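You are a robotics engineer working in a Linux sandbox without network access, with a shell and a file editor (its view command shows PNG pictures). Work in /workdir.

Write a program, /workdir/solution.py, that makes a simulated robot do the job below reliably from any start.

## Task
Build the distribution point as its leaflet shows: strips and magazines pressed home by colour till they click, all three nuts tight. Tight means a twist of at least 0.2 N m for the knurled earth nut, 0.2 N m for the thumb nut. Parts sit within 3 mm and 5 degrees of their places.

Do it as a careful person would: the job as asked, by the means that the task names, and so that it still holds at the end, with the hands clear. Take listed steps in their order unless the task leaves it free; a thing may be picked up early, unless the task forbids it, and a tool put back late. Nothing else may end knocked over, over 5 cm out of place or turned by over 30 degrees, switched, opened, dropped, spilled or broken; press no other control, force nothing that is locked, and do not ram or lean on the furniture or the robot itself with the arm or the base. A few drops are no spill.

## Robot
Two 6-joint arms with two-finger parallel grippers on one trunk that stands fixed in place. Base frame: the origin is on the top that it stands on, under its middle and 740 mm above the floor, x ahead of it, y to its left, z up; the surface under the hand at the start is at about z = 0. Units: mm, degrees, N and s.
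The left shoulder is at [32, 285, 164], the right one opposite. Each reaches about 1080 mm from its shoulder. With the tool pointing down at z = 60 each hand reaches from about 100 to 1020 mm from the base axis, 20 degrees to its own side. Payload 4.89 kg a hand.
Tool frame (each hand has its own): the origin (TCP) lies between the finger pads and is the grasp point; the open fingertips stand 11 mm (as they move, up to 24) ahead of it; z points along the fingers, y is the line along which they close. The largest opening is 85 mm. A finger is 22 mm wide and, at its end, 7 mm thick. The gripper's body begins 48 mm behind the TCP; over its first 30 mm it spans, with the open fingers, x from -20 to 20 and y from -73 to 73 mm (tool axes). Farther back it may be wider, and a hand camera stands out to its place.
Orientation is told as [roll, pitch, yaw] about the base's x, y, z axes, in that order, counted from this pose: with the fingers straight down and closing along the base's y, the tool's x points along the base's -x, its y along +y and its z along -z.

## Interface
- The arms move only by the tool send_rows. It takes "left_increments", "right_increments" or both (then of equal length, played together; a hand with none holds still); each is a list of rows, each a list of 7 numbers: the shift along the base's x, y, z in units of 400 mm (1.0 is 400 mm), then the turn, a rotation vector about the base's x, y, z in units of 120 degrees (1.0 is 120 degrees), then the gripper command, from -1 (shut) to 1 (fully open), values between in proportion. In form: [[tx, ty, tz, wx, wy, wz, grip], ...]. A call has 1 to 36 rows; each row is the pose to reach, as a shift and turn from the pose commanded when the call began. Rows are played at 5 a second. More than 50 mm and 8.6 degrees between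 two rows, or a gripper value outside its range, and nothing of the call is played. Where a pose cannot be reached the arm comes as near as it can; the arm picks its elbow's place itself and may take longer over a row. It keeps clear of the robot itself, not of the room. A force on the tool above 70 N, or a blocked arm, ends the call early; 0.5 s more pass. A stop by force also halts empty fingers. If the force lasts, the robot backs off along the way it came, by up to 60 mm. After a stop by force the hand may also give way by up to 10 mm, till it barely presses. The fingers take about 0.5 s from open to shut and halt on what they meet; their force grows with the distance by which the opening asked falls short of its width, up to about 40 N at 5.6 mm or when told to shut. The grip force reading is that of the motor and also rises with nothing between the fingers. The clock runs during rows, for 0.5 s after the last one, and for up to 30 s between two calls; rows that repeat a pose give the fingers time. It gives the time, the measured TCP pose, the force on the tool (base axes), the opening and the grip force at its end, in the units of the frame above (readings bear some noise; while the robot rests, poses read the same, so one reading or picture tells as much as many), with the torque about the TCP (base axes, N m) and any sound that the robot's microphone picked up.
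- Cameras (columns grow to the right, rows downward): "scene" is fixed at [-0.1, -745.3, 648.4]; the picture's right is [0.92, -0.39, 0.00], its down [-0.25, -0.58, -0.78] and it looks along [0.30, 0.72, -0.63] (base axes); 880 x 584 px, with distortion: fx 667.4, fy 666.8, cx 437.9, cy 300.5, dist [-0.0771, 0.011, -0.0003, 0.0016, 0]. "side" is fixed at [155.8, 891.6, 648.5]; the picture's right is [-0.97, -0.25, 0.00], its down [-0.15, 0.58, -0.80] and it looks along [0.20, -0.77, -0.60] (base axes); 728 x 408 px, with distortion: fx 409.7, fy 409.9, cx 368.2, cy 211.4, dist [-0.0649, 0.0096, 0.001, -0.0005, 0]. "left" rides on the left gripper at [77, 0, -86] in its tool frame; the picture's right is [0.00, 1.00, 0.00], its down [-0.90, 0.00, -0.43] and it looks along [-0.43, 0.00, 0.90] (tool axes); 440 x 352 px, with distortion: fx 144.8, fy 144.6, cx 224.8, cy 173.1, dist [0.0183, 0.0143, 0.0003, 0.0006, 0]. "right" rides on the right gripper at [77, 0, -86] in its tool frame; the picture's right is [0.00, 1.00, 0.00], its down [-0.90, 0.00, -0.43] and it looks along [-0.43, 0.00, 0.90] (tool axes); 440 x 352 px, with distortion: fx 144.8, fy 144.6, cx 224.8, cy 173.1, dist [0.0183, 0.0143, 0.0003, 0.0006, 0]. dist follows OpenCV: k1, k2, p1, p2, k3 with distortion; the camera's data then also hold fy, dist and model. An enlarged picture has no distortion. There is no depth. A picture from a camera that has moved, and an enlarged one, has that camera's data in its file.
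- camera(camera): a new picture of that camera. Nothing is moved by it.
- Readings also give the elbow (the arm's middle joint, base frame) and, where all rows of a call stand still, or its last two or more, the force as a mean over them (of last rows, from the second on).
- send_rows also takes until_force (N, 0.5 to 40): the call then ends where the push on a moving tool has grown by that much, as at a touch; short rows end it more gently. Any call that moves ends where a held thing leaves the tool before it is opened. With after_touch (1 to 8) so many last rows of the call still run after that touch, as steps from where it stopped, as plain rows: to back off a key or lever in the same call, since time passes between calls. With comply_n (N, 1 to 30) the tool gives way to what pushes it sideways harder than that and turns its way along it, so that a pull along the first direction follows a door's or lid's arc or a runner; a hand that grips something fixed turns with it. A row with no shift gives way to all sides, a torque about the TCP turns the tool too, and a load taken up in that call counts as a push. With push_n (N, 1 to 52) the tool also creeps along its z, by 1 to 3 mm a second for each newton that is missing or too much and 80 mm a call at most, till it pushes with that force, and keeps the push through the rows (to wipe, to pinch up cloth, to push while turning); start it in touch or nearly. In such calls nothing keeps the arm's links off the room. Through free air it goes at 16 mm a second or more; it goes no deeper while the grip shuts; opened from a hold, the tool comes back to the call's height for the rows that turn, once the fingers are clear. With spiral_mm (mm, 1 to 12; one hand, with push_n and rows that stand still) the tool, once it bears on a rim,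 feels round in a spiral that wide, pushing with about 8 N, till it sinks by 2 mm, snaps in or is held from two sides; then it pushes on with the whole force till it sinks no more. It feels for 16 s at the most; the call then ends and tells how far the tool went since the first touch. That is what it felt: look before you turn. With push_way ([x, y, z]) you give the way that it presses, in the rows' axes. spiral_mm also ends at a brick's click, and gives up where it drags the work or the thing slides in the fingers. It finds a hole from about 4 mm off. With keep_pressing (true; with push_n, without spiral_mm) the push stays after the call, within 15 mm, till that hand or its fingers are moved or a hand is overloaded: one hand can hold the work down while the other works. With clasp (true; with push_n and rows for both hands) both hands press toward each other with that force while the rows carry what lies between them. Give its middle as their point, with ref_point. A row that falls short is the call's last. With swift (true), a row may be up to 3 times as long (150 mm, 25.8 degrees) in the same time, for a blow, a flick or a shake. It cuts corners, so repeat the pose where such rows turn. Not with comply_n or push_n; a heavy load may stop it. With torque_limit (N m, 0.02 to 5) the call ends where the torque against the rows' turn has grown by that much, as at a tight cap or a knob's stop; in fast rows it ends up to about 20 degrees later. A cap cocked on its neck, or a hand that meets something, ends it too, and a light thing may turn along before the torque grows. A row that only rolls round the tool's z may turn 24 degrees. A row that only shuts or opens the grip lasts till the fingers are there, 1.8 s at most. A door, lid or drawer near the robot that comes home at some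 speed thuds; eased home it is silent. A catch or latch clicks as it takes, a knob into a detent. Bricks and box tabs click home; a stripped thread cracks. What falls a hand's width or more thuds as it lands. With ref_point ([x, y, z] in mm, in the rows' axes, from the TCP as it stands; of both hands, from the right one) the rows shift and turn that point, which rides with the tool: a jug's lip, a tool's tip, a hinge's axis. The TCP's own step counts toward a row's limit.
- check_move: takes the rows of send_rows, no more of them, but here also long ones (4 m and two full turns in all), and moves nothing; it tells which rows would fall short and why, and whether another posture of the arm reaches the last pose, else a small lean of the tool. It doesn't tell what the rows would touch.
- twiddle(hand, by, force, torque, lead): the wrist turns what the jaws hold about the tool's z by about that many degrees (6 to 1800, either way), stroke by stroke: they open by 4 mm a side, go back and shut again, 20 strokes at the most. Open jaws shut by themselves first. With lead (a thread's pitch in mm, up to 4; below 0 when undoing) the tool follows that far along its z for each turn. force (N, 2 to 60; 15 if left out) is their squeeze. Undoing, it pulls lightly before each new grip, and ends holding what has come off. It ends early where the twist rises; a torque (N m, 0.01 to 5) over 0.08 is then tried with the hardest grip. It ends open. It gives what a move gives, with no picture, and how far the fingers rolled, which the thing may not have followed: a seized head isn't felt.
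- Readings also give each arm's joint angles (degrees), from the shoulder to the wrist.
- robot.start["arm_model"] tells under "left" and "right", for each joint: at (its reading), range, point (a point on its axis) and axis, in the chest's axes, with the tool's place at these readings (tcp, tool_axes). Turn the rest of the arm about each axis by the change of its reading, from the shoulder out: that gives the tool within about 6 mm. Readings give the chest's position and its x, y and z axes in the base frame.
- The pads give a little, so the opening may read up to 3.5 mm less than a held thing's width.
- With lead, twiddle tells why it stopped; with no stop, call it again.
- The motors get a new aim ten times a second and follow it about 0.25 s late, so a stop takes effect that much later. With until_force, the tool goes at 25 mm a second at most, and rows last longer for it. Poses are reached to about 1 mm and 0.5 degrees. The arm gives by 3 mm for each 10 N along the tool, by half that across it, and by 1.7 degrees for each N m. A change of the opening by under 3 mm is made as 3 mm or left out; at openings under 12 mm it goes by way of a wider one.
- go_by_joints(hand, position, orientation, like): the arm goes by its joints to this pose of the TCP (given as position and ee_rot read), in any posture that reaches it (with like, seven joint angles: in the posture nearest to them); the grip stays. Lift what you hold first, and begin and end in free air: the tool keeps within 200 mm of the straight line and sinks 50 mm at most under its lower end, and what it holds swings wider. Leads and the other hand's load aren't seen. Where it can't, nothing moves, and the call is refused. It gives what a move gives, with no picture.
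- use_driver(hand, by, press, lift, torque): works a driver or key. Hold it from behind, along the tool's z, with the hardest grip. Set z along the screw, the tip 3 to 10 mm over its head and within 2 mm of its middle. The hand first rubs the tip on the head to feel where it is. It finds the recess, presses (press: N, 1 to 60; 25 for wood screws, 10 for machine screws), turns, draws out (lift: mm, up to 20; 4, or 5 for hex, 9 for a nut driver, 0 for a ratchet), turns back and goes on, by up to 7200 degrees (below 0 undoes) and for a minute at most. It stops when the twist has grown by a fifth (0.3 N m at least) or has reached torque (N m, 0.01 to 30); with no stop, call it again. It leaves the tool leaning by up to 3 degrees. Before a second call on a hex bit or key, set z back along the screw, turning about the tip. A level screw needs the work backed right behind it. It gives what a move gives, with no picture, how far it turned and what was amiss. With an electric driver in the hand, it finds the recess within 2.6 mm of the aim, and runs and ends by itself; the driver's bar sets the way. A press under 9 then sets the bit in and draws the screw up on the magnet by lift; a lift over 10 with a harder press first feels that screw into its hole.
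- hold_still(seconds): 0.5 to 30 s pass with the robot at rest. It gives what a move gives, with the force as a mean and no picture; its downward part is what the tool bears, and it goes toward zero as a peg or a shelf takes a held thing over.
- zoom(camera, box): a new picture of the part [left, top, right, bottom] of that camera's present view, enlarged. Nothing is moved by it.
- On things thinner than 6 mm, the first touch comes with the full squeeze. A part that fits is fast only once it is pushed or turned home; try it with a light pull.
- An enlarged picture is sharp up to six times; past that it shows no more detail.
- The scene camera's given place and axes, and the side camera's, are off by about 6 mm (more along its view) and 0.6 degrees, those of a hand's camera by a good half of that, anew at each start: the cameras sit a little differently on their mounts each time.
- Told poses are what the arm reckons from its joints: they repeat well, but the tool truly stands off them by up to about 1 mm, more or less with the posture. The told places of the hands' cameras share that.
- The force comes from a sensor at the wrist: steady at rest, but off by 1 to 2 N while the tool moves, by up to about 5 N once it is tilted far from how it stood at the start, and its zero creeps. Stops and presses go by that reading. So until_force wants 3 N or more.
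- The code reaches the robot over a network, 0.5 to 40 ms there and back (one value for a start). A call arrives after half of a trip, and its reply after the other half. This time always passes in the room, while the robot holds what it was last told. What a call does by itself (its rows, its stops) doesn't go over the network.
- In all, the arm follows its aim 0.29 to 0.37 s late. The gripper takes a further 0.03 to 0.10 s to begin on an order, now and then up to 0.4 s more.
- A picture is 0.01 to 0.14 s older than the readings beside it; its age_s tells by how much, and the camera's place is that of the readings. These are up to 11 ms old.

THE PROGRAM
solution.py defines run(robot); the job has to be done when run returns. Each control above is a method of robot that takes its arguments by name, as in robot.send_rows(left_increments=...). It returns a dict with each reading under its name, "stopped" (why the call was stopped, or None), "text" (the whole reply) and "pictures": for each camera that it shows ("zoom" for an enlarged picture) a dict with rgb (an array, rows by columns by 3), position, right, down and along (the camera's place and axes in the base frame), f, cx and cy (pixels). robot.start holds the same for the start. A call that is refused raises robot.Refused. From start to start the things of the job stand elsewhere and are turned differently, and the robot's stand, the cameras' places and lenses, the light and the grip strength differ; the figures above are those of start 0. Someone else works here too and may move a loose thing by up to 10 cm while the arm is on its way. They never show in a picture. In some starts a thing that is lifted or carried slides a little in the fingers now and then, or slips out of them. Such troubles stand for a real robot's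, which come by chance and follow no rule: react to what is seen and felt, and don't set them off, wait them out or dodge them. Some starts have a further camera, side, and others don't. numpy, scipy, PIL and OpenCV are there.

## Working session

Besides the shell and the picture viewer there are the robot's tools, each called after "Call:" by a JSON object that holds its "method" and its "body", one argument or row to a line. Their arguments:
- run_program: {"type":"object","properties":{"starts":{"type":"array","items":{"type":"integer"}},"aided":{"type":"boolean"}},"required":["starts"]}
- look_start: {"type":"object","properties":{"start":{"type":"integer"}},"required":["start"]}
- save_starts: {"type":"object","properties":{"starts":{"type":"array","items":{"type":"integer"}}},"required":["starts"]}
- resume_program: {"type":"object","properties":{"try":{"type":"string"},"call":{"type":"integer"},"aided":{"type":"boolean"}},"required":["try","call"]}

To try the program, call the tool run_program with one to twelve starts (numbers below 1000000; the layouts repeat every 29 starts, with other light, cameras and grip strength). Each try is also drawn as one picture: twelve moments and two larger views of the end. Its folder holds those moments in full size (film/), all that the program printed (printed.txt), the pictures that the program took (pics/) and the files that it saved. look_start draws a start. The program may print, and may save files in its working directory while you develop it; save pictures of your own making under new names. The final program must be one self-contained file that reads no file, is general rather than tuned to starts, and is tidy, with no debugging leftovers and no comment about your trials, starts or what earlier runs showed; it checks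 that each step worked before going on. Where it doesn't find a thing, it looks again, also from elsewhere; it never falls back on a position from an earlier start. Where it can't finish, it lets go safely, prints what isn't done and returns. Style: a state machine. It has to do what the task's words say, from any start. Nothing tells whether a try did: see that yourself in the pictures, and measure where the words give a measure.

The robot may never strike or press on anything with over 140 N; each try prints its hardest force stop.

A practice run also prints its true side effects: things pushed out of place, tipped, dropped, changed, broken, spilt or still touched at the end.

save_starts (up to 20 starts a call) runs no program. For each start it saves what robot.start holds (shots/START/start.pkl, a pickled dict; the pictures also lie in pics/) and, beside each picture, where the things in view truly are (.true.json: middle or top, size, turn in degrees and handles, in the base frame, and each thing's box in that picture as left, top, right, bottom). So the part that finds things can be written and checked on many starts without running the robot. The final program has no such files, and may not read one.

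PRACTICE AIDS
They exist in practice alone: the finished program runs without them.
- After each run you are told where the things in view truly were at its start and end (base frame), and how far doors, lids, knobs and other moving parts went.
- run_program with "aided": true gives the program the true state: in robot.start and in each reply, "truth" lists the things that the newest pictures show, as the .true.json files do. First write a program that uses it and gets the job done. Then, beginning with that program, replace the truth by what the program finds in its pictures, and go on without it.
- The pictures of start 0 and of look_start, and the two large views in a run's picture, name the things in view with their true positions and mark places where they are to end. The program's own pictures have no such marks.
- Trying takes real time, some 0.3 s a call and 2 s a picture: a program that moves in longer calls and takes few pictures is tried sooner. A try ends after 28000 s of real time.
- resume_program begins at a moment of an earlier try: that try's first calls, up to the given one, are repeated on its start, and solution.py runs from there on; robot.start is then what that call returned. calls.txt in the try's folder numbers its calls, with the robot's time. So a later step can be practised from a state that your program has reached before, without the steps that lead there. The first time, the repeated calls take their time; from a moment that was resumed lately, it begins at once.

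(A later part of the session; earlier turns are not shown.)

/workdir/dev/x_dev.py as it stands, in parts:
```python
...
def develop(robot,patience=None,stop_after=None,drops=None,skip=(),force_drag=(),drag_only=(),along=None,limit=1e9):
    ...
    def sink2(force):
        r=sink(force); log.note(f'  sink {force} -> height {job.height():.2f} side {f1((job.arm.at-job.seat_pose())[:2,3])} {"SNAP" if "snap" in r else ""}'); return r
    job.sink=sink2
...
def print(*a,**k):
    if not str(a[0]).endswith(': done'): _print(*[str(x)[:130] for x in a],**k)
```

```bash
cd /workdir/dev; python3 sl.py 029_start36 638 660 all | grep twiddle | cut -c1-260; grep -o "heard[^;]*" ../runs/029_start36/log.txt | sort | uniq -c; ls ../runs/029_start36/pics | tail -5; ls ../runs/029_start36/ov | tail -5; ls ../runs/029_start36/film; cat ../runs/029_start36/printed.txt | tail -30; grep -h "sink 6.0\|^height" ../runs/02[89]*/log.txt | grep "^## height" | sort -k3 -n | awk '{printf "%s ", $3}'
```

```text
#639 R twiddle {hand: right,by: 1080,force: 15,torque: 0.3,lead: 1.0} -> t1491.0; p[260.1,86.8,109.8]; r[-0.3,-0.4,-89.9]; mF[0.11,0.03,-0.2]; M[0.01,0.03,-0.02]; w38.5; ff0.0;  fingers rolled: 1080.0; strokes: 7
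#642 R twiddle {hand: right,by: 1080,force: 15,torque: 0.3,lead: 1.0} -> t1561.8; p[258.5,86.6,110.3]; r[-0.3,-0.1,-89.7]; mF[0.54,-0.08,-0.37]; M[0.06,0.04,0]; w38.5; ff0.0;  fingers rolled: 1080.0; strokes: 7
#645 R twiddle {hand: right,by: 1080,force: 15,torque: 0.3,lead: 1.0} -> t1632.6; p[260.3,86,110.9]; r[0.8,0.5,-89.7]; mF[-0.19,0.04,-0.22]; M[0.01,0,-0.01]; w38.5; ff0.0;  fingers rolled: 1080.0; strokes: 7
#648 R twiddle {hand: right,by: 1080,force: 15,torque: 0.3,lead: 1.0} -> t1702.8; p[260.2,86.8,110]; r[0.6,-0.1,-89.6]; mF[0.04,-0.33,-0.16]; M[0.08,-0.01,-0.02]; w38.5; ff0.0;  fingers rolled: 1080.0; strokes: 7
#651 R twiddle {hand: right,by: 1080,force: 15,torque: 0.3,lead: 1.0} -> t1773.6; p[260,86.2,110.4]; r[0.2,-0.4,-89.9]; mF[0.01,-0.48,-0.24]; M[0.07,0.01,-0.01]; w38.5; ff0.0;  fingers rolled: 1080.0; strokes: 7
#654 R twiddle {hand: right,by: 1080,force: 15,torque: 0.3,lead: 1.0} -> t1845.1; p[260.2,86.3,110.3]; r[0.1,-0.3,-89.7]; mF[0.01,-0.37,-0.21]; M[0.08,0.03,0]; w38.5; ff0.1;  fingers rolled: 1080.0; strokes: 7
#657 R twiddle {hand: right,by: 1080,force: 15,torque: 0.3,lead: 1.0} -> t1915.6; p[260.1,86.5,110.1]; r[-0.5,-0.3,-89.9]; mF[-0.01,-0.28,-0.07]; M[0.06,0.02,-0.01]; w38.5; ff0.0;  fingers rolled: 1080.0; strokes: 7
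#660 R twiddle {hand: right,by: 1080,force: 15,torque: 0.3,lead: 1.0} -> t1986.0; p[260.7,87,110]; r[0.2,-0.7,-89]; mF[-0.19,-0.11,-0.28]; M[0.03,-0.04,-0.01]; w38.5; ff0.1;  fingers rolled: 1080.0; strokes: 7
      1 heard: pop
      7 heard: snap
934_zoom.png
938_zoom.json
938_zoom.png
941_zoom.json
941_zoom.png
0855_241.jpg
0856_242.jpg
0860_243.jpg
0864_244.jpg
0867_245.jpg
00_0s.png
01_98s.png
02_448s.png
03_854s.png
04_1703s.png
05_2833s.png
06_4601s.png
07_6055s.png
08_7617s.png
09_8990s.png
10_11117s.png
11_13495s.png
[t=506 call=303 press] orange strip: it did not go home, and is 2.3 mm over its seat
[t=518 call=309 carry] orange strip: the case is not where it was
[t=775 call=483 grip] blue magazine: it slipped out of the fingers
[t=4954 call=786 tighten] second thumb nut: it did not get tight: it turns on and on
[t=4960 call=791 check] second thumb nut: it sits 2.5 mm and 0.1 degrees off its seat
[t=5719 call=851 tighten] second thumb nut: it did not get tight: it turns on and on
[t=5725 call=856 check] second thumb nut: it sits 0.6 mm and 0.0 degrees off its seat
```

```bash
cd /workdir/dev; grep -n "pop" ../runs/029_start36/log.txt | cut -c1-300; python3 sl.py 029_start36 783 812 all | cut -c1-330;  grep -h "height" ../runs/02[89]*/log.txt | grep -B0 "sink 6.0" | head -0; for r in ../runs/02[6789]*; do awk '/STATE press .*nut/{p=1} /STATE tighten/{if(p)printf "%s | ", l; p=0; l=""} p&&/sink|## height/{l=l" "$0}' $r/log.txt | sed 's/## //g; s/side \[[^]]*\]//g; s/sink//g; s/-> height//g'; echo; done
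```

```text
368:#307 L send_rows {'left_increments': '24r [-0.2, 15.5, 56.9, -1.9, 0.1, 169.2, -1.0]'} -> time_s: 516.9; position: [355.9, 73.0, 147.4]; ee_rot: [-0.8, 0.2, 78.8]; force: [0.0, 0.3, -0.8]; moment: [-0.04, 0.0, 0.01]; width: 20.4; finger_force: 32.6; joint angles: [32.5, -0.5, 0.0, 121.4, 121.7, 
#783 R twiddle {hand: right,by: 1080,force: 15,torque: 0.3,lead: 1.0} -> t4883.8; p[260.4,86,109.9]; r[-0.1,0.2,-89.8]; mF[0.43,0.49,-0.81]; M[-0.07,0.08,-0.01]; w38.5; ff0.0;  fingers rolled: 1080.0; strokes: 7
#784 R {right: 25r [-0.4,-1.5,-0,0.1,-0.5,170,-0.1]} -> t4889.4; p[260.5,85.2,109.5]; r[0.1,0.2,80.1]; F[0.5,0.9,-0.9]; M[-0.13,0.09,-0.02]; w38.5; ff0.0;
#785 R {right: 3r [-0,-0.1,0,-0,-0,10.4,-0.1]} -> t4890.7; p[260.4,85.2,109.5]; r[0.1,0.2,90.5]; F[0.1,0.7,-0.8]; M[-0.09,0.03,-0.02]; w38.5; ff0.1;
#786 R twiddle {hand: right,by: 1080,force: 15,torque: 0.3,lead: 1.0} -> t4954.3; p[260.5,86.3,109.6]; r[-0.1,-0.5,-89.6]; mF[0.3,0.61,-0.49]; M[-0.04,0.1,-0.02]; w38.5; ff0.1;  fingers rolled: 1080.0; strokes: 7
TROUBLE in tighten: it did not get tight: it turns on and on
STATE recover second thumb nut right t=4954 call=786 way=(0,42)
#787 R hold_still {seconds: 0.5} -> t4955.3; p[260.5,86.3,109.6]; r[-0.1,-0.5,-89.6]; mF[0.45,0.51,-0.84]; M[-0.09,0.06,-0.02]; w38.5; ff0.2;
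#788 R {right: 13r [0.1,0.3,35,0,0,0,-0.1],until_force: 12.0} -> t4958.6; p[260.8,86.3,144.8]; r[-0.1,-0.5,-89.6]; F[0.4,0.6,-1.2]; M[-0.07,0.07,-0.04]; w38.5; ff0.0;
#789 R {right: 4r [0.1,0.3,35,0,0,0,-0.1]} -> t4960.0; p[260.8,86.5,180]; r[-0.1,-0.5,-89.6]; F[0.1,0.9,-1.1]; M[-0.13,0.03,-0.04]; w38.5; ff0.1;
STATE check second thumb nut right t=4960 call=789 way=(0,42)
see 790_228 lying case q=0.72 like=0.70/0.8 d=[1.7 -1.6 1.0 0.2 -0.3 0.3] at=[338.2 42.5 1] yaw=-29.0 up=[0 0 1] px=0.8 cpu=4.0
see 791_229 seated second thumb nut q=0.69 like=0.88/1.0 d=[-0.6 0.9 -2.2 -0.1 0 -0] at=[261.5 85.7 84.3] yaw=-29.0 up=[0 0 1] px=3.9 cpu=0.2
TROUBLE in check: it sits 2.5 mm and 0.1 degrees off its seat
STATE recover second thumb nut right t=4960 call=791 way=(0,42)
#792 R hold_still {seconds: 0.5} -> t4965.5; p[260.8,86.5,179.9]; r[-0.1,-0.5,-89.6]; mF[0.17,0.78,-1.11]; M[-0.11,0.03,-0.04]; w38.5; ff0.1;
STATE approach second thumb nut right t=4966 call=792 way=(0,42)
#793 R check_move {right: 19r [146.4,-585.8,262,0.5,0.1,54.6,-0.1]} -> every row is in reach
#794 R {right: 20r [146.4,-585.8,262,0.5,0.1,54.6,-0.1]} -> t4973.7; p[407.2,-499.3,441.8]; r[-0.1,0.1,-34.8]; F[0.3,0.7,-0.8]; M[-0.1,0.08,-0.03]; w38.5; ff0.0;
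#795 L check_move {left: 30r [442.6,-595.2,-259.8,1.4,-0.2,-184,-0.4]} -> every row is in reach
#796 L {left: 29r [519.7,-530.6,-239.7,1.2,-0,-169.8,-0]} -> t4980.3; p[337.5,150.1,202.5]; r[0.2,-0.3,-14.9]; F[-0.5,1.3,-2.9]; M[-0.11,0.03,0.01]; w42.2; ff0.1;
#797 L {left: 4r [-77.1,-64.6,-20.1,-0,-0.1,-14.2,-0]} -> t4981.7; p[260.6,86.1,182.4]; r[0,-0.4,-29.1]; F[-0.6,1.4,-2.7]; M[-0.11,0,0.01]; w42.2; ff0.0;
see 798_230 lying second thumb nut q=0.77 like=0.86/0.9 d=[-0.1 -0.7 -3.0 -3.2 7.5 0] at=[260.0 85.3 81.4] yaw=-29.2 up=[-0.1 -0.1 1] px=4.2 cpu=0.2
see 798_231 lying second thumb nut q=0.77 like=0.86/0.9 d=[-0.1 -0.7 -3.0 -3.2 7.5 0] at=[260.0 85.3 81.4] yaw=-29.2 up=[-0.1 -0.1 1] px=4.2 cpu=1.1
#799 L check_move {left: 1r [3,-0.7,-72.4,1,8.2,0.1,-0]} -> every row is in reach
STATE grip second thumb nut left t=4982 call=799 way=(0,42)
#800 L {left: 4r [8.7,-1.3,-30.8,1,8.2,0.1,-0]} -> t4984.5; p[269.4,84.2,150.8]; r[-3,7.5,-29.3]; F[-0.8,1.2,-3.5]; M[-0.09,0.02,0.05]; w42.2; ff0.1;
#801 L {left: 16r [-5.7,0.6,-41.6,0,0,0,-0],until_force: 6.0} -> t4988.4; p[263.9,84.7,110.7]; r[-2.9,7.4,-29.3]; F[-0.8,0.8,-1.8]; M[-0.07,-0.02,0.05]; w42.2; ff0.2;
see 802_232 lying second thumb nut q=0.71 like=0.79/0.9 d=[-1.4 0 1.0 1.5 0.3 -0.3] at=[258.8 86.2 82.3] yaw=-29.2 up=[-0.1 0 1] px=6.2 cpu=0.2
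#803 L {left: 2r [-1.4,0.5,0.1,1.2,-0.4,-0.2,-0],until_force: 6.0} -> t4989.7; p[262.6,85.6,110.2]; r[-1.5,7.3,-29.1]; F[0,0.3,-1.6]; M[-0.03,-0.07,0.02]; w42.2; ff0.1;
#804 L {left: 1r [0,0,0,0,-0,-0,-1]} -> t4990.7; p[262.8,85.9,112]; r[-1.6,7.5,-29.1]; mF[-0.93,1.68,1.11]; M[0,0.07,0.05]; w25.2; ff32.5;
see 805_233 learn_hold second thumb nut q=0.49 like=0.00/0.0 d=[0.8 0.1 0.2 0 0.1 0] at=[258.5 86.7 83.3] yaw=-29.0 up=[-0.1 0 1] px=5.1 cpu=0.0
#806 L {left: 28r [0,0,80,0,0,0,-1],until_force: 18.0} -> t4997.0; p[262.6,85.8,190.3]; r[-1.7,7.4,-29.1]; F[-0.7,0.9,-4.3]; M[-0.03,0.05,0.02]; w25.2; ff32.7;
see 807_234 hold second thumb nut* q=0.85 like=0.00/0.0 d=[0 0 0 0 -0.1 0] at=[258.5 86.6 161.6] yaw=-29.1 up=[-0.1 0 1] px=5.1 cpu=0.1
STATE carry second thumb nut left t=4997 call=807 way=(0,42) hold=[0.8 0.1 0.2 0 0 0]
#808 L check_move {left: 6r [-0.4,-0.5,-40.8,-0.3,-7.9,29.9,-1]} -> every row is in reach
#809 L {left: 7r [-0.4,-0.5,-40.8,-0.3,-7.9,29.9,-1]} -> t4999.7; p[261.8,84.9,149.3]; r[-0.1,-0.1,0.7]; F[-0.8,1,-3]; M[-0.07,-0.03,0.01]; w25.2; ff33.0;
see 810_235 lying case q=0.75 like=0.69/0.6 d=[0.4 0.9 -0.4 0 0.3 -0.1] at=[338.5 43.1 -0.4] yaw=-29.1 up=[0 0 1] px=0.9 cpu=3.6
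see 811_236 hold second thumb nut* q=0.82 like=0.00/0.0 d=[0 0 0 0 0 0] at=[261.2 84.2 120.5] yaw=0.7 up=[0 0 1] px=5.1 cpu=0.1
#812 L check_move {left: 9r [1.9,0.9,-37.5,0.1,0.1,-182.8,-1]} -> every row is in reach
STATE line_up second thumb nut left t=5000 call=812 way=(0,42) hold=[0.8 0.1 0.2 0 0 0]





    6.0  4.47   |     6.0  4.53   |     6.0  3.85   | 
    6.0  12.91      12.0  12.91   |     6.0  6.31   |     6.0  11.00      12.0  6.40   | 
    6.0  4.83   |     6.0  6.13   |     6.0  6.03   | 
    6.0  12.69      12.0  6.39   |     6.0  5.22   |     6.0  4.94   | 
    6.0  6.38   |     6.0  4.35   |     6.0  10.65      12.0  10.15   |     6.0  9.84      12.0  9.74   |     6.0  -2.97   | 
    6.0  5.45   |     6.0  6.05   |     6.0  6.37   | 
    6.0  6.85   |     6.0  11.44      12.0  6.54   | 
    6.0  10.16      12.0  10.06   |     6.0  11.95      12.0  8.75   |     6.0  12.39      12.0  6.59   | 
    6.0  5.63   |     6.0  10.19      12.0  9.89   |     6.0  11.90      12.0  7.20   | 
    6.0  6.43   |     6.0  6.04   |     6.0  6.91   | 
    6.0  4.98   | 
    6.0  9.99      12.0  4.29   |     6.0  4.36   |     6.0  4.41   | awk: fatal: cannot open file `../runs/026_start49/log.txt' for reading: No such file or directory
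```

```bash
cd /workdir/runs/029_start36; ls pics | grep -E "^6(1[5-9]|2[0-9])_"; ls ov | grep -E "^06[12]"; ls pics | grep -E "^(78[7-9]|79[0-9])_.*png"
```

```text
616_zoom.json
616_zoom.png
619_zoom.json
619_zoom.png
621_zoom.json
621_zoom.png
624_zoom.json
624_zoom.png
625_zoom.json
625_zoom.png
629_zoom.json
629_zoom.png
0611_222.jpg
0613_223.jpg
0616_224.jpg
0617_225.jpg
0621_226.jpg
0622_227.jpg
```

```bash
cd /workdir/dev; python3 sl.py 029_start36 598 611 | cut -c1-200; grep -n "second thumb nut" ../runs/029_start36/log.txt | head -8 | cut -c1-200; ls ../runs/029_start36/ov | grep -E "^060"; python3 - <<'E'
import cv2,glob,numpy as np
fs=sorted(glob.glob('/workdir/runs/029_start36/ov/060[4-9]*'))+sorted(glob.glob('/workdir/runs/029_start36/ov/061[13]*'))+sorted(glob.glob('/workdir/runs/029_start36/ov/0791*'))+sorted(glob.glob('/workdir/runs/029_start36/ov/058[7]*'))
print(fs)
ims=[cv2.resize(cv2.imread(f),(480,400)) for f in fs]
while len(ims)%3: ims.append(ims[0]*0)
cv2.imwrite('/tmp/m.png',np.vstack([np.hstack(ims[i:i+3]) for i in range(0,len(ims),3)]))
E
```

```text
height 67.94
STATE check first thumb nut right t=1100 call=599 way=(33,42)
see 600_217 lying case q=0.71 like=0.75/1.0 d=[-0.3 -0.6 0.2 -0.1 -0.3 -0.5] at=[337.6 44.0 0.2] yaw=-29.4 up=[0 0 1] px=0.8 cpu=4.1
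see 601_218 seated first thumb nut q=0.72 like=0.89/1.0 d=[-0.3 -0.7 1.0 0.1 0 -0] at=[412.6 1.3 87.6] yaw=-29.4 up=[0 0 1] px=4.2 cpu=0.3
STATE approach second thumb nut right t=1100 call=601 way=None
see 604_219 lying second thumb nut q=0.76 like=0.87/1.0 d=[0.3 1.4 -0.1 -0.1 -0.2 0] at=[521.4 40.6 -0.1] yaw=7.5 up=[0 0 1] px=4.2 cpu=0.2
see 604_220 lying second thumb nut q=0.76 like=0.87/1.0 d=[0.3 1.4 -0.1 -0.1 -0.2 0] at=[521.4 40.6 -0.1] yaw=7.5 up=[0 0 1] px=4.2 cpu=1.8
STATE grip second thumb nut right t=1109 call=605 way=(0,42)
see 608_221 lying second thumb nut q=0.65 like=0.69/1.0 d=[-1.3 0.2 -0.3 0 0.2 0] at=[520.0 40.6 -0.3] yaw=7.5 up=[0 0 1] px=6.1 cpu=0.2
see 611_222 learn_hold second thumb nut q=0.54 like=0.00/0.0 d=[0.1 0 0.4 0.1 1.1 0] at=[519.2 40.2 -0.1] yaw=7.2 up=[0 0 1] px=5.2 cpu=0.0
23:##   see 25_14 identify second thumb nut~ q=0.90 like=0.94/1.0 d=[2.2 1.3 -0.2 0.0 0.0 9.6] at=[480.6 187.6 -0.2] yaw=54.6 up=[-0.0 0.0 1.0] px=1.4 cpu=0.0
25:##   see 26_16 identify second thumb nut~ q=0.88 like=0.92/1.0 d=[0.0 0.2 -0.2 -0.0 0.0 11.6] at=[484.9 62.9 -0.2] yaw=41.6 up=[-0.0 0.0 1.0] px=1.4 cpu=0.0
64:## FOUND case [332.8 65.0 49.2] 0.88; earth bar [129.6 -261.4 6.0] 0.81; earth nut [481.1 -48.5 7.7] 0.80; first grommet [476.2 125.4 9.6] 0.91; second grommet [154.6 1.9 9.7] 0.92; green strip [27
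381:##   see 319_118 identify second thumb nut~ q=0.71 like=0.92/1.0 d=[-2.0 1.0 0.2 0.0 -0.0 -9.3] at=[478.0 187.2 0.2] yaw=-9.3 up=[0.0 0.0 1.0] px=2.6 cpu=0.0
383:##   see 320_120 identify second thumb nut~ q=0.72 like=0.92/1.0 d=[-2.2 -2.3 0.1 -0.0 -0.0 -11.0] at=[520.3 41.5 0.1] yaw=-11.0 up=[0.0 -0.0 1.0] px=3.1 cpu=0.0
618:##   see 497_179 identify second thumb nut~ q=0.72 like=0.90/1.0 d=[-1.2 -0.3 -0.2 0.0 -0.0 7.5] at=[521.3 39.2 -0.2] yaw=7.5 up=[0.0 0.0 1.0] px=1.8 cpu=0.0
765:## STATE approach second thumb nut right t=1100 call=601 way=None
768:##   see 604_219 measure_lying second thumb nut q=0.76 like=0.87/1.0 d=[0.3 1.4 -0.1 -0.1 -0.2 0.0] at=[521.4 40.6 -0.1] yaw=7.5 up=[0.0 -0.0 1.0] px=4.2 cpu=0.2
0600_217.jpg
0601_218.jpg
0604_219.jpg
0604_220.jpg
0608_221.jpg
['/workdir/runs/029_start36/ov/0604_219.jpg', '/workdir/runs/029_start36/ov/0604_220.jpg', '/workdir/runs/029_start36/ov/0608_221.jpg', '/workdir/runs/029_start36/ov/0611_222.jpg', '/workdir/runs/029_start36/ov/0613_223.jpg', '/workdir/runs/029_start36/ov/0791_229.jpg', '/workdir/runs/029_start36/ov/0587_215.jpg']
```

View /tmp/m.png

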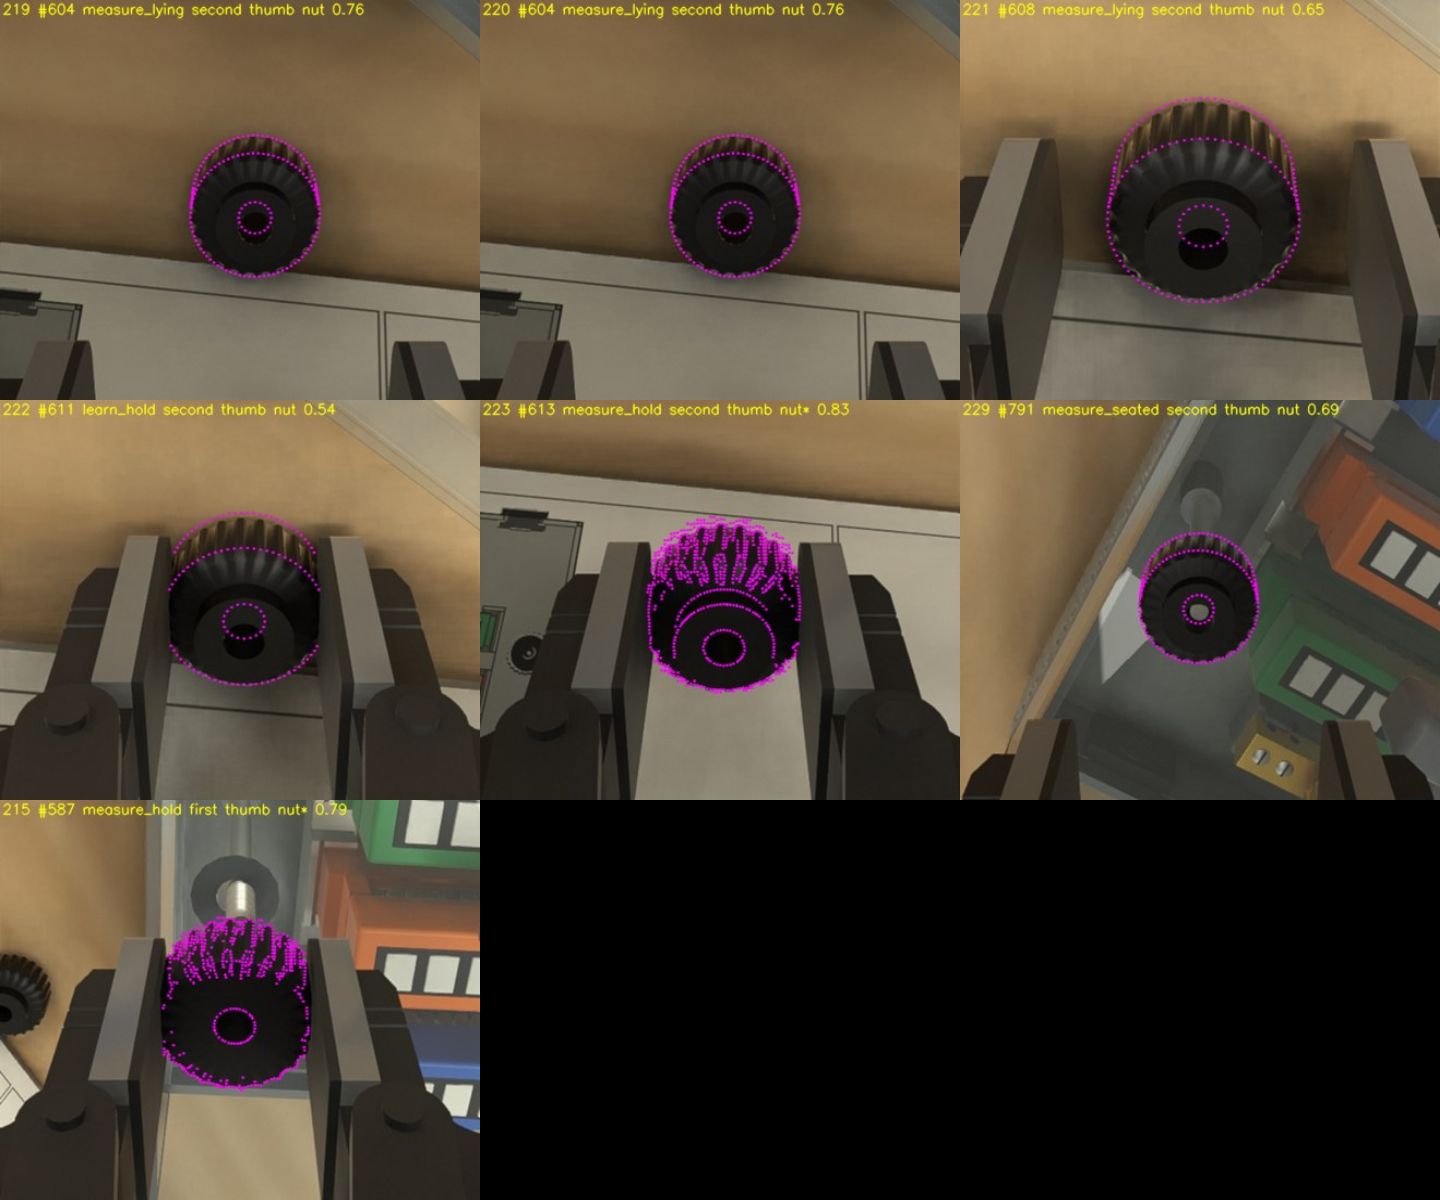

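```bash
cd /workdir/dev; cat f_eyes.py
```

```text
# -------------------------------------------------------------------------------------------------- eyes

OVERVIEW = (89, 0, 361, 218)    # of a hand camera's picture: what lies under and ahead of the camera
FINGERS = (135, 150, 315, 294)
CONFIRMED = 0.55                # the score that a close look has to reach
# How a part may have moved in the fingers (not at all, out along them, freely): the doubt that this has to
# overcome, and the spread, reach and step of the search for it.
SLIDES = [(0.0, (0.5, 0.3, 0.15, 0.15, 0.3, 0.3), (0,) * 6, (0.6,) * 6),
          (0.04, (0.5, 0.3, 8, 0.2, 0.7, 0.3), (0, 0, 18, 0, 0, 0), (1,) * 6),
          (0.09, (8, 0.8, 8, 0.5, 8, 0.5), (15, 0, 15, 0, 12, 0), (1.5, 1, 1.5, 1, 3, 1))]


def pads_solid():
    """The edges that the open fingers show to their camera, in the tool frame."""
    half = FULL_OPENING / 2
    lines = np.array([((11, half + 6.3, -25.6), (11, half + 6.3, 4)), ((11, half + 1.27, -25.6), (11, half + 1.27, 4)),
                      ((11, half + 2, -26.6), (11, half + 6, -26.6)), ((-11.3, half, -21.6), (-11.3, half, 4)),
                      ((-4, half, 11), (4, half, 11)), ((10, half + 1.5, 8.57), (10, half + 5.5, 8.57))])
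    return Solid([(0, 1, 0, 1, -20, -19, "~")], lines=[*lines, *(lines * (1, -1, 1))])


def around(thing, at, margin):
    """The corners of a box that holds the thing with a margin."""
    return apply(at, thing.solid.corners + margin * np.sign(thing.solid.corners - thing.middle))


def rest_trials(thing, ground, rests, reach, doubt=0.0):
    """The searches for a thing that lies on the ground, about along its x, with one of those axes upward."""
    kind, trials = thing.kind, []
    for up in rests:
        swing = (0, 1) if kind is NUT and up[2] else (20, 10) if kind in (NUT, GROMMET) else (6, 3)
        yaws = range(0, 180 if kind is GROMMET else 360, 90 if kind is CASE else 45 if up[0] or kind is GROMMET else 360)
        trials += [(doubt + thing.doubt(up), ground @ turn(Z, yaw) @ thing.resting(up), ground, (30, 30, 0.3, 0.1, 0.1, 30),
                    (reach, reach, 0, 0, 0, swing[0]), (2.5, 2.5, 2.5, 1, 1, swing[1])) for yaw in yaws]
    return trials


def fallen_trials(part, level, facing):
    """The searches for a part that lies any way up with its middle near the line of sight, which is the z of facing."""
    yaws, rolls, reach, step = (0,), range(0, 360, 30), (15, 7.5, 44, 0, 24, 6), (2.5, 2.5, 11, 1, 12, 6)
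    if part.kind is COVER:
        yaws, rolls, reach, step = (0, 90), range(-24, 25, 8), (30, 30, 33, 0, 24, 6), (5, 5, 11, 1, 8, 6)
    elif part.kind is GROMMET:
        yaws, rolls, reach = range(0, 180, 30), range(0, 180, 30), (7.5, 7.5, 44, 0, 24, 0)
    elif part.kind is NUT:
        yaws, reach = range(0, 180, 30), (7.5, 7.5, 44, 0, 0, 0)
    return [(0.0, level @ turn(Z, yaw) @ turn(X, roll) @ pose(at=-part.middle), pose(facing, level[:3, 3]),
             (30, 30, 30, 15, 15, 15), reach, step) for yaw in yaws for roll in rolls]


def best_match(view, thing, solid, trials, tries=1, in_view=0.8):
    """The best (score, pose) of the searches that are given as (doubt, guess, frame, spread, reach, step).

    It counts against a pose if less than that share of the thing is in view, and for it if it explains more edges.
    """
    matches = []
    for doubt, *search in trials:
        at, score = view.search(solid, *search, thing.halo, tries)
        score -= doubt + 0.3 * max(0.0, in_view - view.likeness(solid, at, thing.halo)[1])
        matches.append((score + 0.12 * math.log(1 + len(view.outline(solid, at, 0)[0])), score, at))
    return max(matches, key=lambda match: match[0])[1:]


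class Eyes:
    """Finds and measures things with the hand cameras."""

    def __init__(self, robot, room):
        self.robot, self.room = robot, room

    def look(self, arm, box):
        picture = self.robot.zoom(camera=arm.side, box=[int(edge) for edge in box])["pictures"]["zoom"]
        arm.at = camera_pose(picture) @ inv(CAMERA)
        view = View(picture, arm.mount)
        other = self.room.other(arm)
        view.blank_out(np.vstack([TRUNK, other.body(other.at, other.opening), *arm.links(arm.stance(arm.at))[:2]]))
        return view

    def look_at(self, arm, points):
        """A view that is enlarged as far as it can be with the points in it."""
        local = apply(inv(arm.at @ CAMERA @ arm.mount), points)
        slopes = np.clip(local[:, :2] / np.maximum(local[:, 2:], 10), -2, 2)
        square, (k1, k2) = (slopes ** 2).sum(1, keepdims=True), arm.lens.get("dist", (0, 0))[:2]
        pixels = slopes * (1 + k1 * square + k2 * square ** 2) * arm.lens["f"] + (arm.lens["cx"], arm.lens["cy"])
        size = np.array(arm.lens["rgb"].shape[1::-1])
        low, high = np.clip(pixels.min(0), 0, size), np.clip(pixels.max(0), 0, size)
        span = size * np.clip(((high - low + 6) / size).max(), 1 / 6, 1)
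        corner = np.clip((low + high - span) / 2, 0, size - span)
        return self.look(arm, (*corner, *(corner + span)))

    def screen(self, view, target, at):
        """Tells the view what may stand before the target: the hands and the other things."""
        def extent(solid, where):
            pixels = view.project(apply(where, solid.corners))
            return pixels.min(0), pixels.max(0)

        arms, case = self.room.arms, self.room.case
        things = [*self.room.placed(), *((arm.part, arm.at @ arm.hold) for arm in arms if arm.part)]
        solids = [(thing.solid if thing.kind is COVER and target is case else thing.block, where) for thing, where in things
                  if thing is not target and not (thing.done and target is case)]
        solids += [(hand_solid(round(arm.opening)), arm.at) for arm in arms if np.linalg.norm(arm.at[:3, 3] - view.eye) < 300]
        (low, high), margin = extent(target.solid, at), 20 * view.scale(at[:3, 3])
        view.screens = [(solid, where) for solid, where in solids
                        if (extent(solid, where)[0] < high + margin).all() and (extent(solid, where)[1] > low - margin).all()]

    def calibrate(self, arm):
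        """Finds how the camera truly sits on the hand, from the open fingers in its picture."""
        view = self.look(arm, FINGERS)
        told = arm.at @ CAMERA
        pads, share = view.search(pads_solid(), arm.at, told, (4, 4, 6, 0.4, 0.4, 0.4), (7, 7, 12, 0, 0, 0), (1.5, 1, 1.5, 1, 1, 1))
        if share > CONFIRMED:
            arm.mount, arm.calibrated = inv(told) @ arm.at @ inv(pads) @ view.pose, True

    # finding

    def scan(self, arm, missing):
        """Maps the bare table under the camera, and looks there for the things that are not surely found."""
        room = self.room
        view = self.look(arm, OVERVIEW)
        view.blank_out(moved(hand_balls(round(arm.opening)), arm.at) + (0, 0, 0, 5))
        wood, covered = view.plan("wood", room.cells)
        room.note_bare(cv2.morphologyEx(((wood > 0.5) & covered).astype(np.uint8), cv2.MORPH_OPEN, np.ones((2, 2))))
        for patch, shade in sorted({(thing.kind.patch, thing.colour) for thing in room.sought()}, reverse=True):
            for _, x, y, yaw in view.notice(shade, patch, 5):
                wanted = any((thing.kind.patch, thing.colour) == (patch, shade) for thing in room.sought())
                if wanted and room.may_hold(patch, x, y):
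                    self.identify(arm, shade, patch, on_table(x, y, yaw))
        if missing.last_place is not None and missing.kind is not CASE:
            for _, x, y, yaw in view.notice(missing.colour, missing.kind.patch, 8):
                if missing.score < SURE and math.dist((x, y), missing.last_place) < STRAY:
                    self.rummage(arm, missing, on_table(x, y, yaw) @ shift(z=missing.kind.patch[2]))

    def look_at_patch(self, arm, patch, frame, margin):
        box = lattice((-1, 1), (-1, 1), (0, 1)).reshape(-1, 3) * (patch[0] / 2 + margin, patch[1] / 2 + margin, 2 * patch[2])
        return self.look_at(arm, apply(frame, box))

    def identify(self, arm, shade, patch, frame):
        """Takes a closer look at a patch on the table, and notes the thing of its shade that matches it best."""
        reach = 20 if patch == CASE.patch else 10
        view = self.look_at_patch(arm, patch, frame, reach)
        view.screens = [(hand_solid(round(arm.opening)), arm.at)]
        things = sorted((thing for thing in self.room.things if thing.colour == shade), key=lambda thing: thing.last_place is not None)
        sightings = []
        for thing in {thing.kind: thing for thing in things}.values():
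            rests = thing.kind.rests if thing.kind.snaps or thing.last_place is not None else thing.kind.rests[:1]
            sightings.append((*best_match(view, thing, thing.sketch, rest_trials(thing, frame, rests, reach)), thing))
        score, at, thing = max(sightings, key=lambda sighting: sighting[0])
        if score > LIKELY:
            self.room.note_sighting(thing, at, score)

    def rummage(self, arm, part, frame):
        """Takes a closer look at a patch, for a part that may have fallen on or against other things."""
        view = self.look_at_patch(arm, part.kind.patch, frame, 35 if part.kind is COVER else 15)
        back = unit(view.eye - frame[:3, 3])
        level = pose(at=back * (50 - frame[2, 3]) / back[2]) @ frame
        across = unit(np.cross(back, frame[:3, 0]))
        facing = np.c_[np.cross(across, back), across, back]
        self.screen(view, part, level @ pose(at=-part.middle))
        score, at = best_match(view, part, part.sketch, fallen_trials(part, level, facing))
        if score < 0.4 or self.room.shows_twin(part, view.eye, apply(at, part.middle)):
            return
        score, at = best_match(view, part, part.sketch, self.landed_trials(part, at, view.eye, facing), 2)
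        if score > max(LIKELY - 0.08, part.score):
            part.pose, part.score = at, score

    def landed_trials(self, part, at, eye, facing):
        """The finer searches for a fallen part that is seen about there, as it may lie on what is under it."""
        if part.kind is COVER:
            return [(0.07, at, pose(facing, apply(at, part.middle)), (30, 30, 30, 15, 15, 15), (12, 12, 12, 8, 8, 3), (3, 3, 6, 4, 4, 3))]
        trials, swing = [], 8 if part.kind in (NUT, GROMMET) else 2
        for roll in (0, 15, -15, 90, 180, 270):
            guess = self.room.landed(part, part.rolled(at, roll), eye)
            trials.append((0.07, guess, pose(facing, apply(guess, part.middle)), (10, 10, part.size[0] / 50, 10, 10, 10),
                           (3, 3, 0, 0, 8, swing), (1.5, 1.5, 1, 1, 8, swing)))
            if roll % 90 == 0 and apply(inv(self.room.ground(part, guess)) @ guess, part.rim[:, :3])[:, 2].min() < 8:
                trials.append((0.0, self.room.settled(part, guess), level_frame(part, guess), (10, 10, 0.3, 0.1, 0.1, 10),
                               (4.5, 4.5, 0, 0, 0, swing), (1.5, 1.5, 1, 1, 1, swing)))
        return trials

    # measuring

    def measure(self, view, thing, guess, frame, spread, reach, step):
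        """The thing's pose near the guess, or None if the view doesn't show it there."""
        self.screen(view, thing, guess)
        at, score = view.search(thing.solid, guess, frame, spread, reach, step, thing.halo)
        return at if score > CONFIRMED else None

    def measure_lying(self, arm, thing, reach, faces=False):
        """Measures a thing where it should lie; it is lost if it isn't there.

        With faces, a thing that matches poorly or has been disturbed is tried on its other faces too.
        """
        room, view = self.room, self.look_at(arm, around(thing, thing.pose, reach))
        self.screen(view, thing, thing.pose)
        if view.likeness(thing.solid, thing.pose, thing.halo)[1] < 0.3:
            return
        flat = room.lies_flat(thing)
        swing = 0 if thing.kind is NUT and abs(thing.pose[2, 2]) > 0.9 else min(12.0, math.degrees(reach / thing.size[0]))
        spread = (10, 10, min(0.5, thing.size[0] / 200), 0.2, 0.2, max(swing, 0.01)) if flat else (10, 10, 6, 5, 5, 5)
        trials = [(thing.doubt(thing.pose[2]) * faces, room.settled(thing, thing.pose) if flat else thing.pose, level_frame(thing, thing.pose),
                   spread, (reach, reach, 0 if flat else reach / 2, 0, 0, swing), (1.5, 1.5, 3, 1, 1, max(swing / 3, 0.1)))]
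        score, at = best_match(view, thing, thing.solid, trials, 3, 0.3)
        disturbed = thing.last_place is not None
        if faces and (score < SURE or disturbed):
            trials += rest_trials(thing, room.ground(thing, thing.pose), thing.kind.rests, reach, 0.05 if disturbed else 0.12)
            score, at = best_match(view, thing, thing.solid, trials, 3, 0.3)
        if score < CONFIRMED:
            thing.lose(thing.pose)
            raise Trouble(f"the {thing.name} is not where it was")
        room.note_pose(thing, at, 1.0)

    def look_into_fingers(self, arm):
        view = self.look_at(arm, around(arm.part, arm.at @ arm.hold, 10))
        self.screen(view, arm.part, arm.at @ arm.hold)
        return view

    def learn_hold(self, arm):
        """Notes how the part looks that has just been gripped, to tell later whether it has slid."""
        view, part = self.look_into_fingers(arm), arm.part
        at = view.fit(part.solid, arm.at @ arm.hold, arm.at, (1.5, 0.4, min(1.0, part.size[0] / 150), 0.3, 0.3, 0.3))[0]
        arm.hold, arm.looks = inv(arm.at) @ at, view.trace(part.solid, at)

    def measure_hold(self, arm):
        """Measures how the part sits in the fingers; a larger change has to fit the picture clearly better."""
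        view = self.look_into_fingers(arm)
        guess, options = arm.at @ arm.hold, []
        for doubt, spread, reach, step in SLIDES:
            at, share = view.search(arm.looks, guess, arm.at, spread, reach, step)
            options.append((share - doubt, at))
            if share > 0.9 - doubt:
                break
        score, at = max(options, key=lambda option: option[0])
        if score < 0.42:
            at = self.measure(view, arm.part, guess, arm.at @ shift(z=12), (12, 0.8, 12, 0.5, 20, 0.5), (16, 0, 20, 0, 60, 0), (2, 2, 2, 1, 4, 1))
            if at is None:
                raise Trouble("it is not seen in the fingers")
            arm.looks = view.trace(arm.part.solid, at)
        arm.hold = inv(arm.at) @ at

    def measure_offered(self, arm):
        """The pose of the part that the other hand holds out to this one."""
        giver = self.room.other(arm)
        part, guess = giver.part, giver.at @ giver.hold
        view = self.look_at(arm, around(part, guess, 8))
        at = self.measure(view, part, guess, guess @ pose(at=part.middle), (3, 3, 3, 1, 1, 1), (4.5, 4.5, 4.5, 0, 0, 0), (1.5,) * 6)
        if at is None:
            raise Trouble("it is not seen in the other hand")
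        return at

    def measure_seat(self, arm):
        """Measures the case from close by, round the seat of the held part."""
        case = self.room.case
        seat = case.pose @ arm.part.seat
        view = self.look_at(arm, np.vstack([around(arm.part, arm.at @ arm.hold, 3), around(arm.part, seat, 14)]))
        self.screen(view, case, case.pose)
        at, share = view.fit(case.solid, self.room.settled(case, case.pose), seat, (1, 1, 0.5, 0.1, 0.1, 0.3))
        if share < 0.4:
            raise Trouble("its seat is not where it was")
        case.pose = at

    def measure_seated(self, arm, part):
        """The pose of a part that should sit at its seat, or None; any other has to fit the picture clearly better."""
        seat = self.room.case.pose @ part.seat
        view, frame, half = self.look_at(arm, around(part, seat, 12)), level_frame(part, seat), part.kind.entry / 2
        self.screen(view, part, seat)
        loose = (0.5, 0.5, 5, 0.1, 0.1, 0.1) if part.kind is NUT else (1, 1, 5, 1, part.size[0] / 40, 2)
        trials = [(0.0, seat, frame, (0.5, 0.5, 0.3, 0.2, 0.2, 0.2), (0,) * 6, (1,) * 6),
                  (0.06, shift(z=half + 1.5) @ seat, frame, loose, (1.5, 1.5, half, 0, 0, 0), (1.5,) * 6)]
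        score, at = best_match(view, part, part.solid, trials, 3, 0.3)
        return at if score > CONFIRMED - (0.15 if part.tight else 0.06) else None
```

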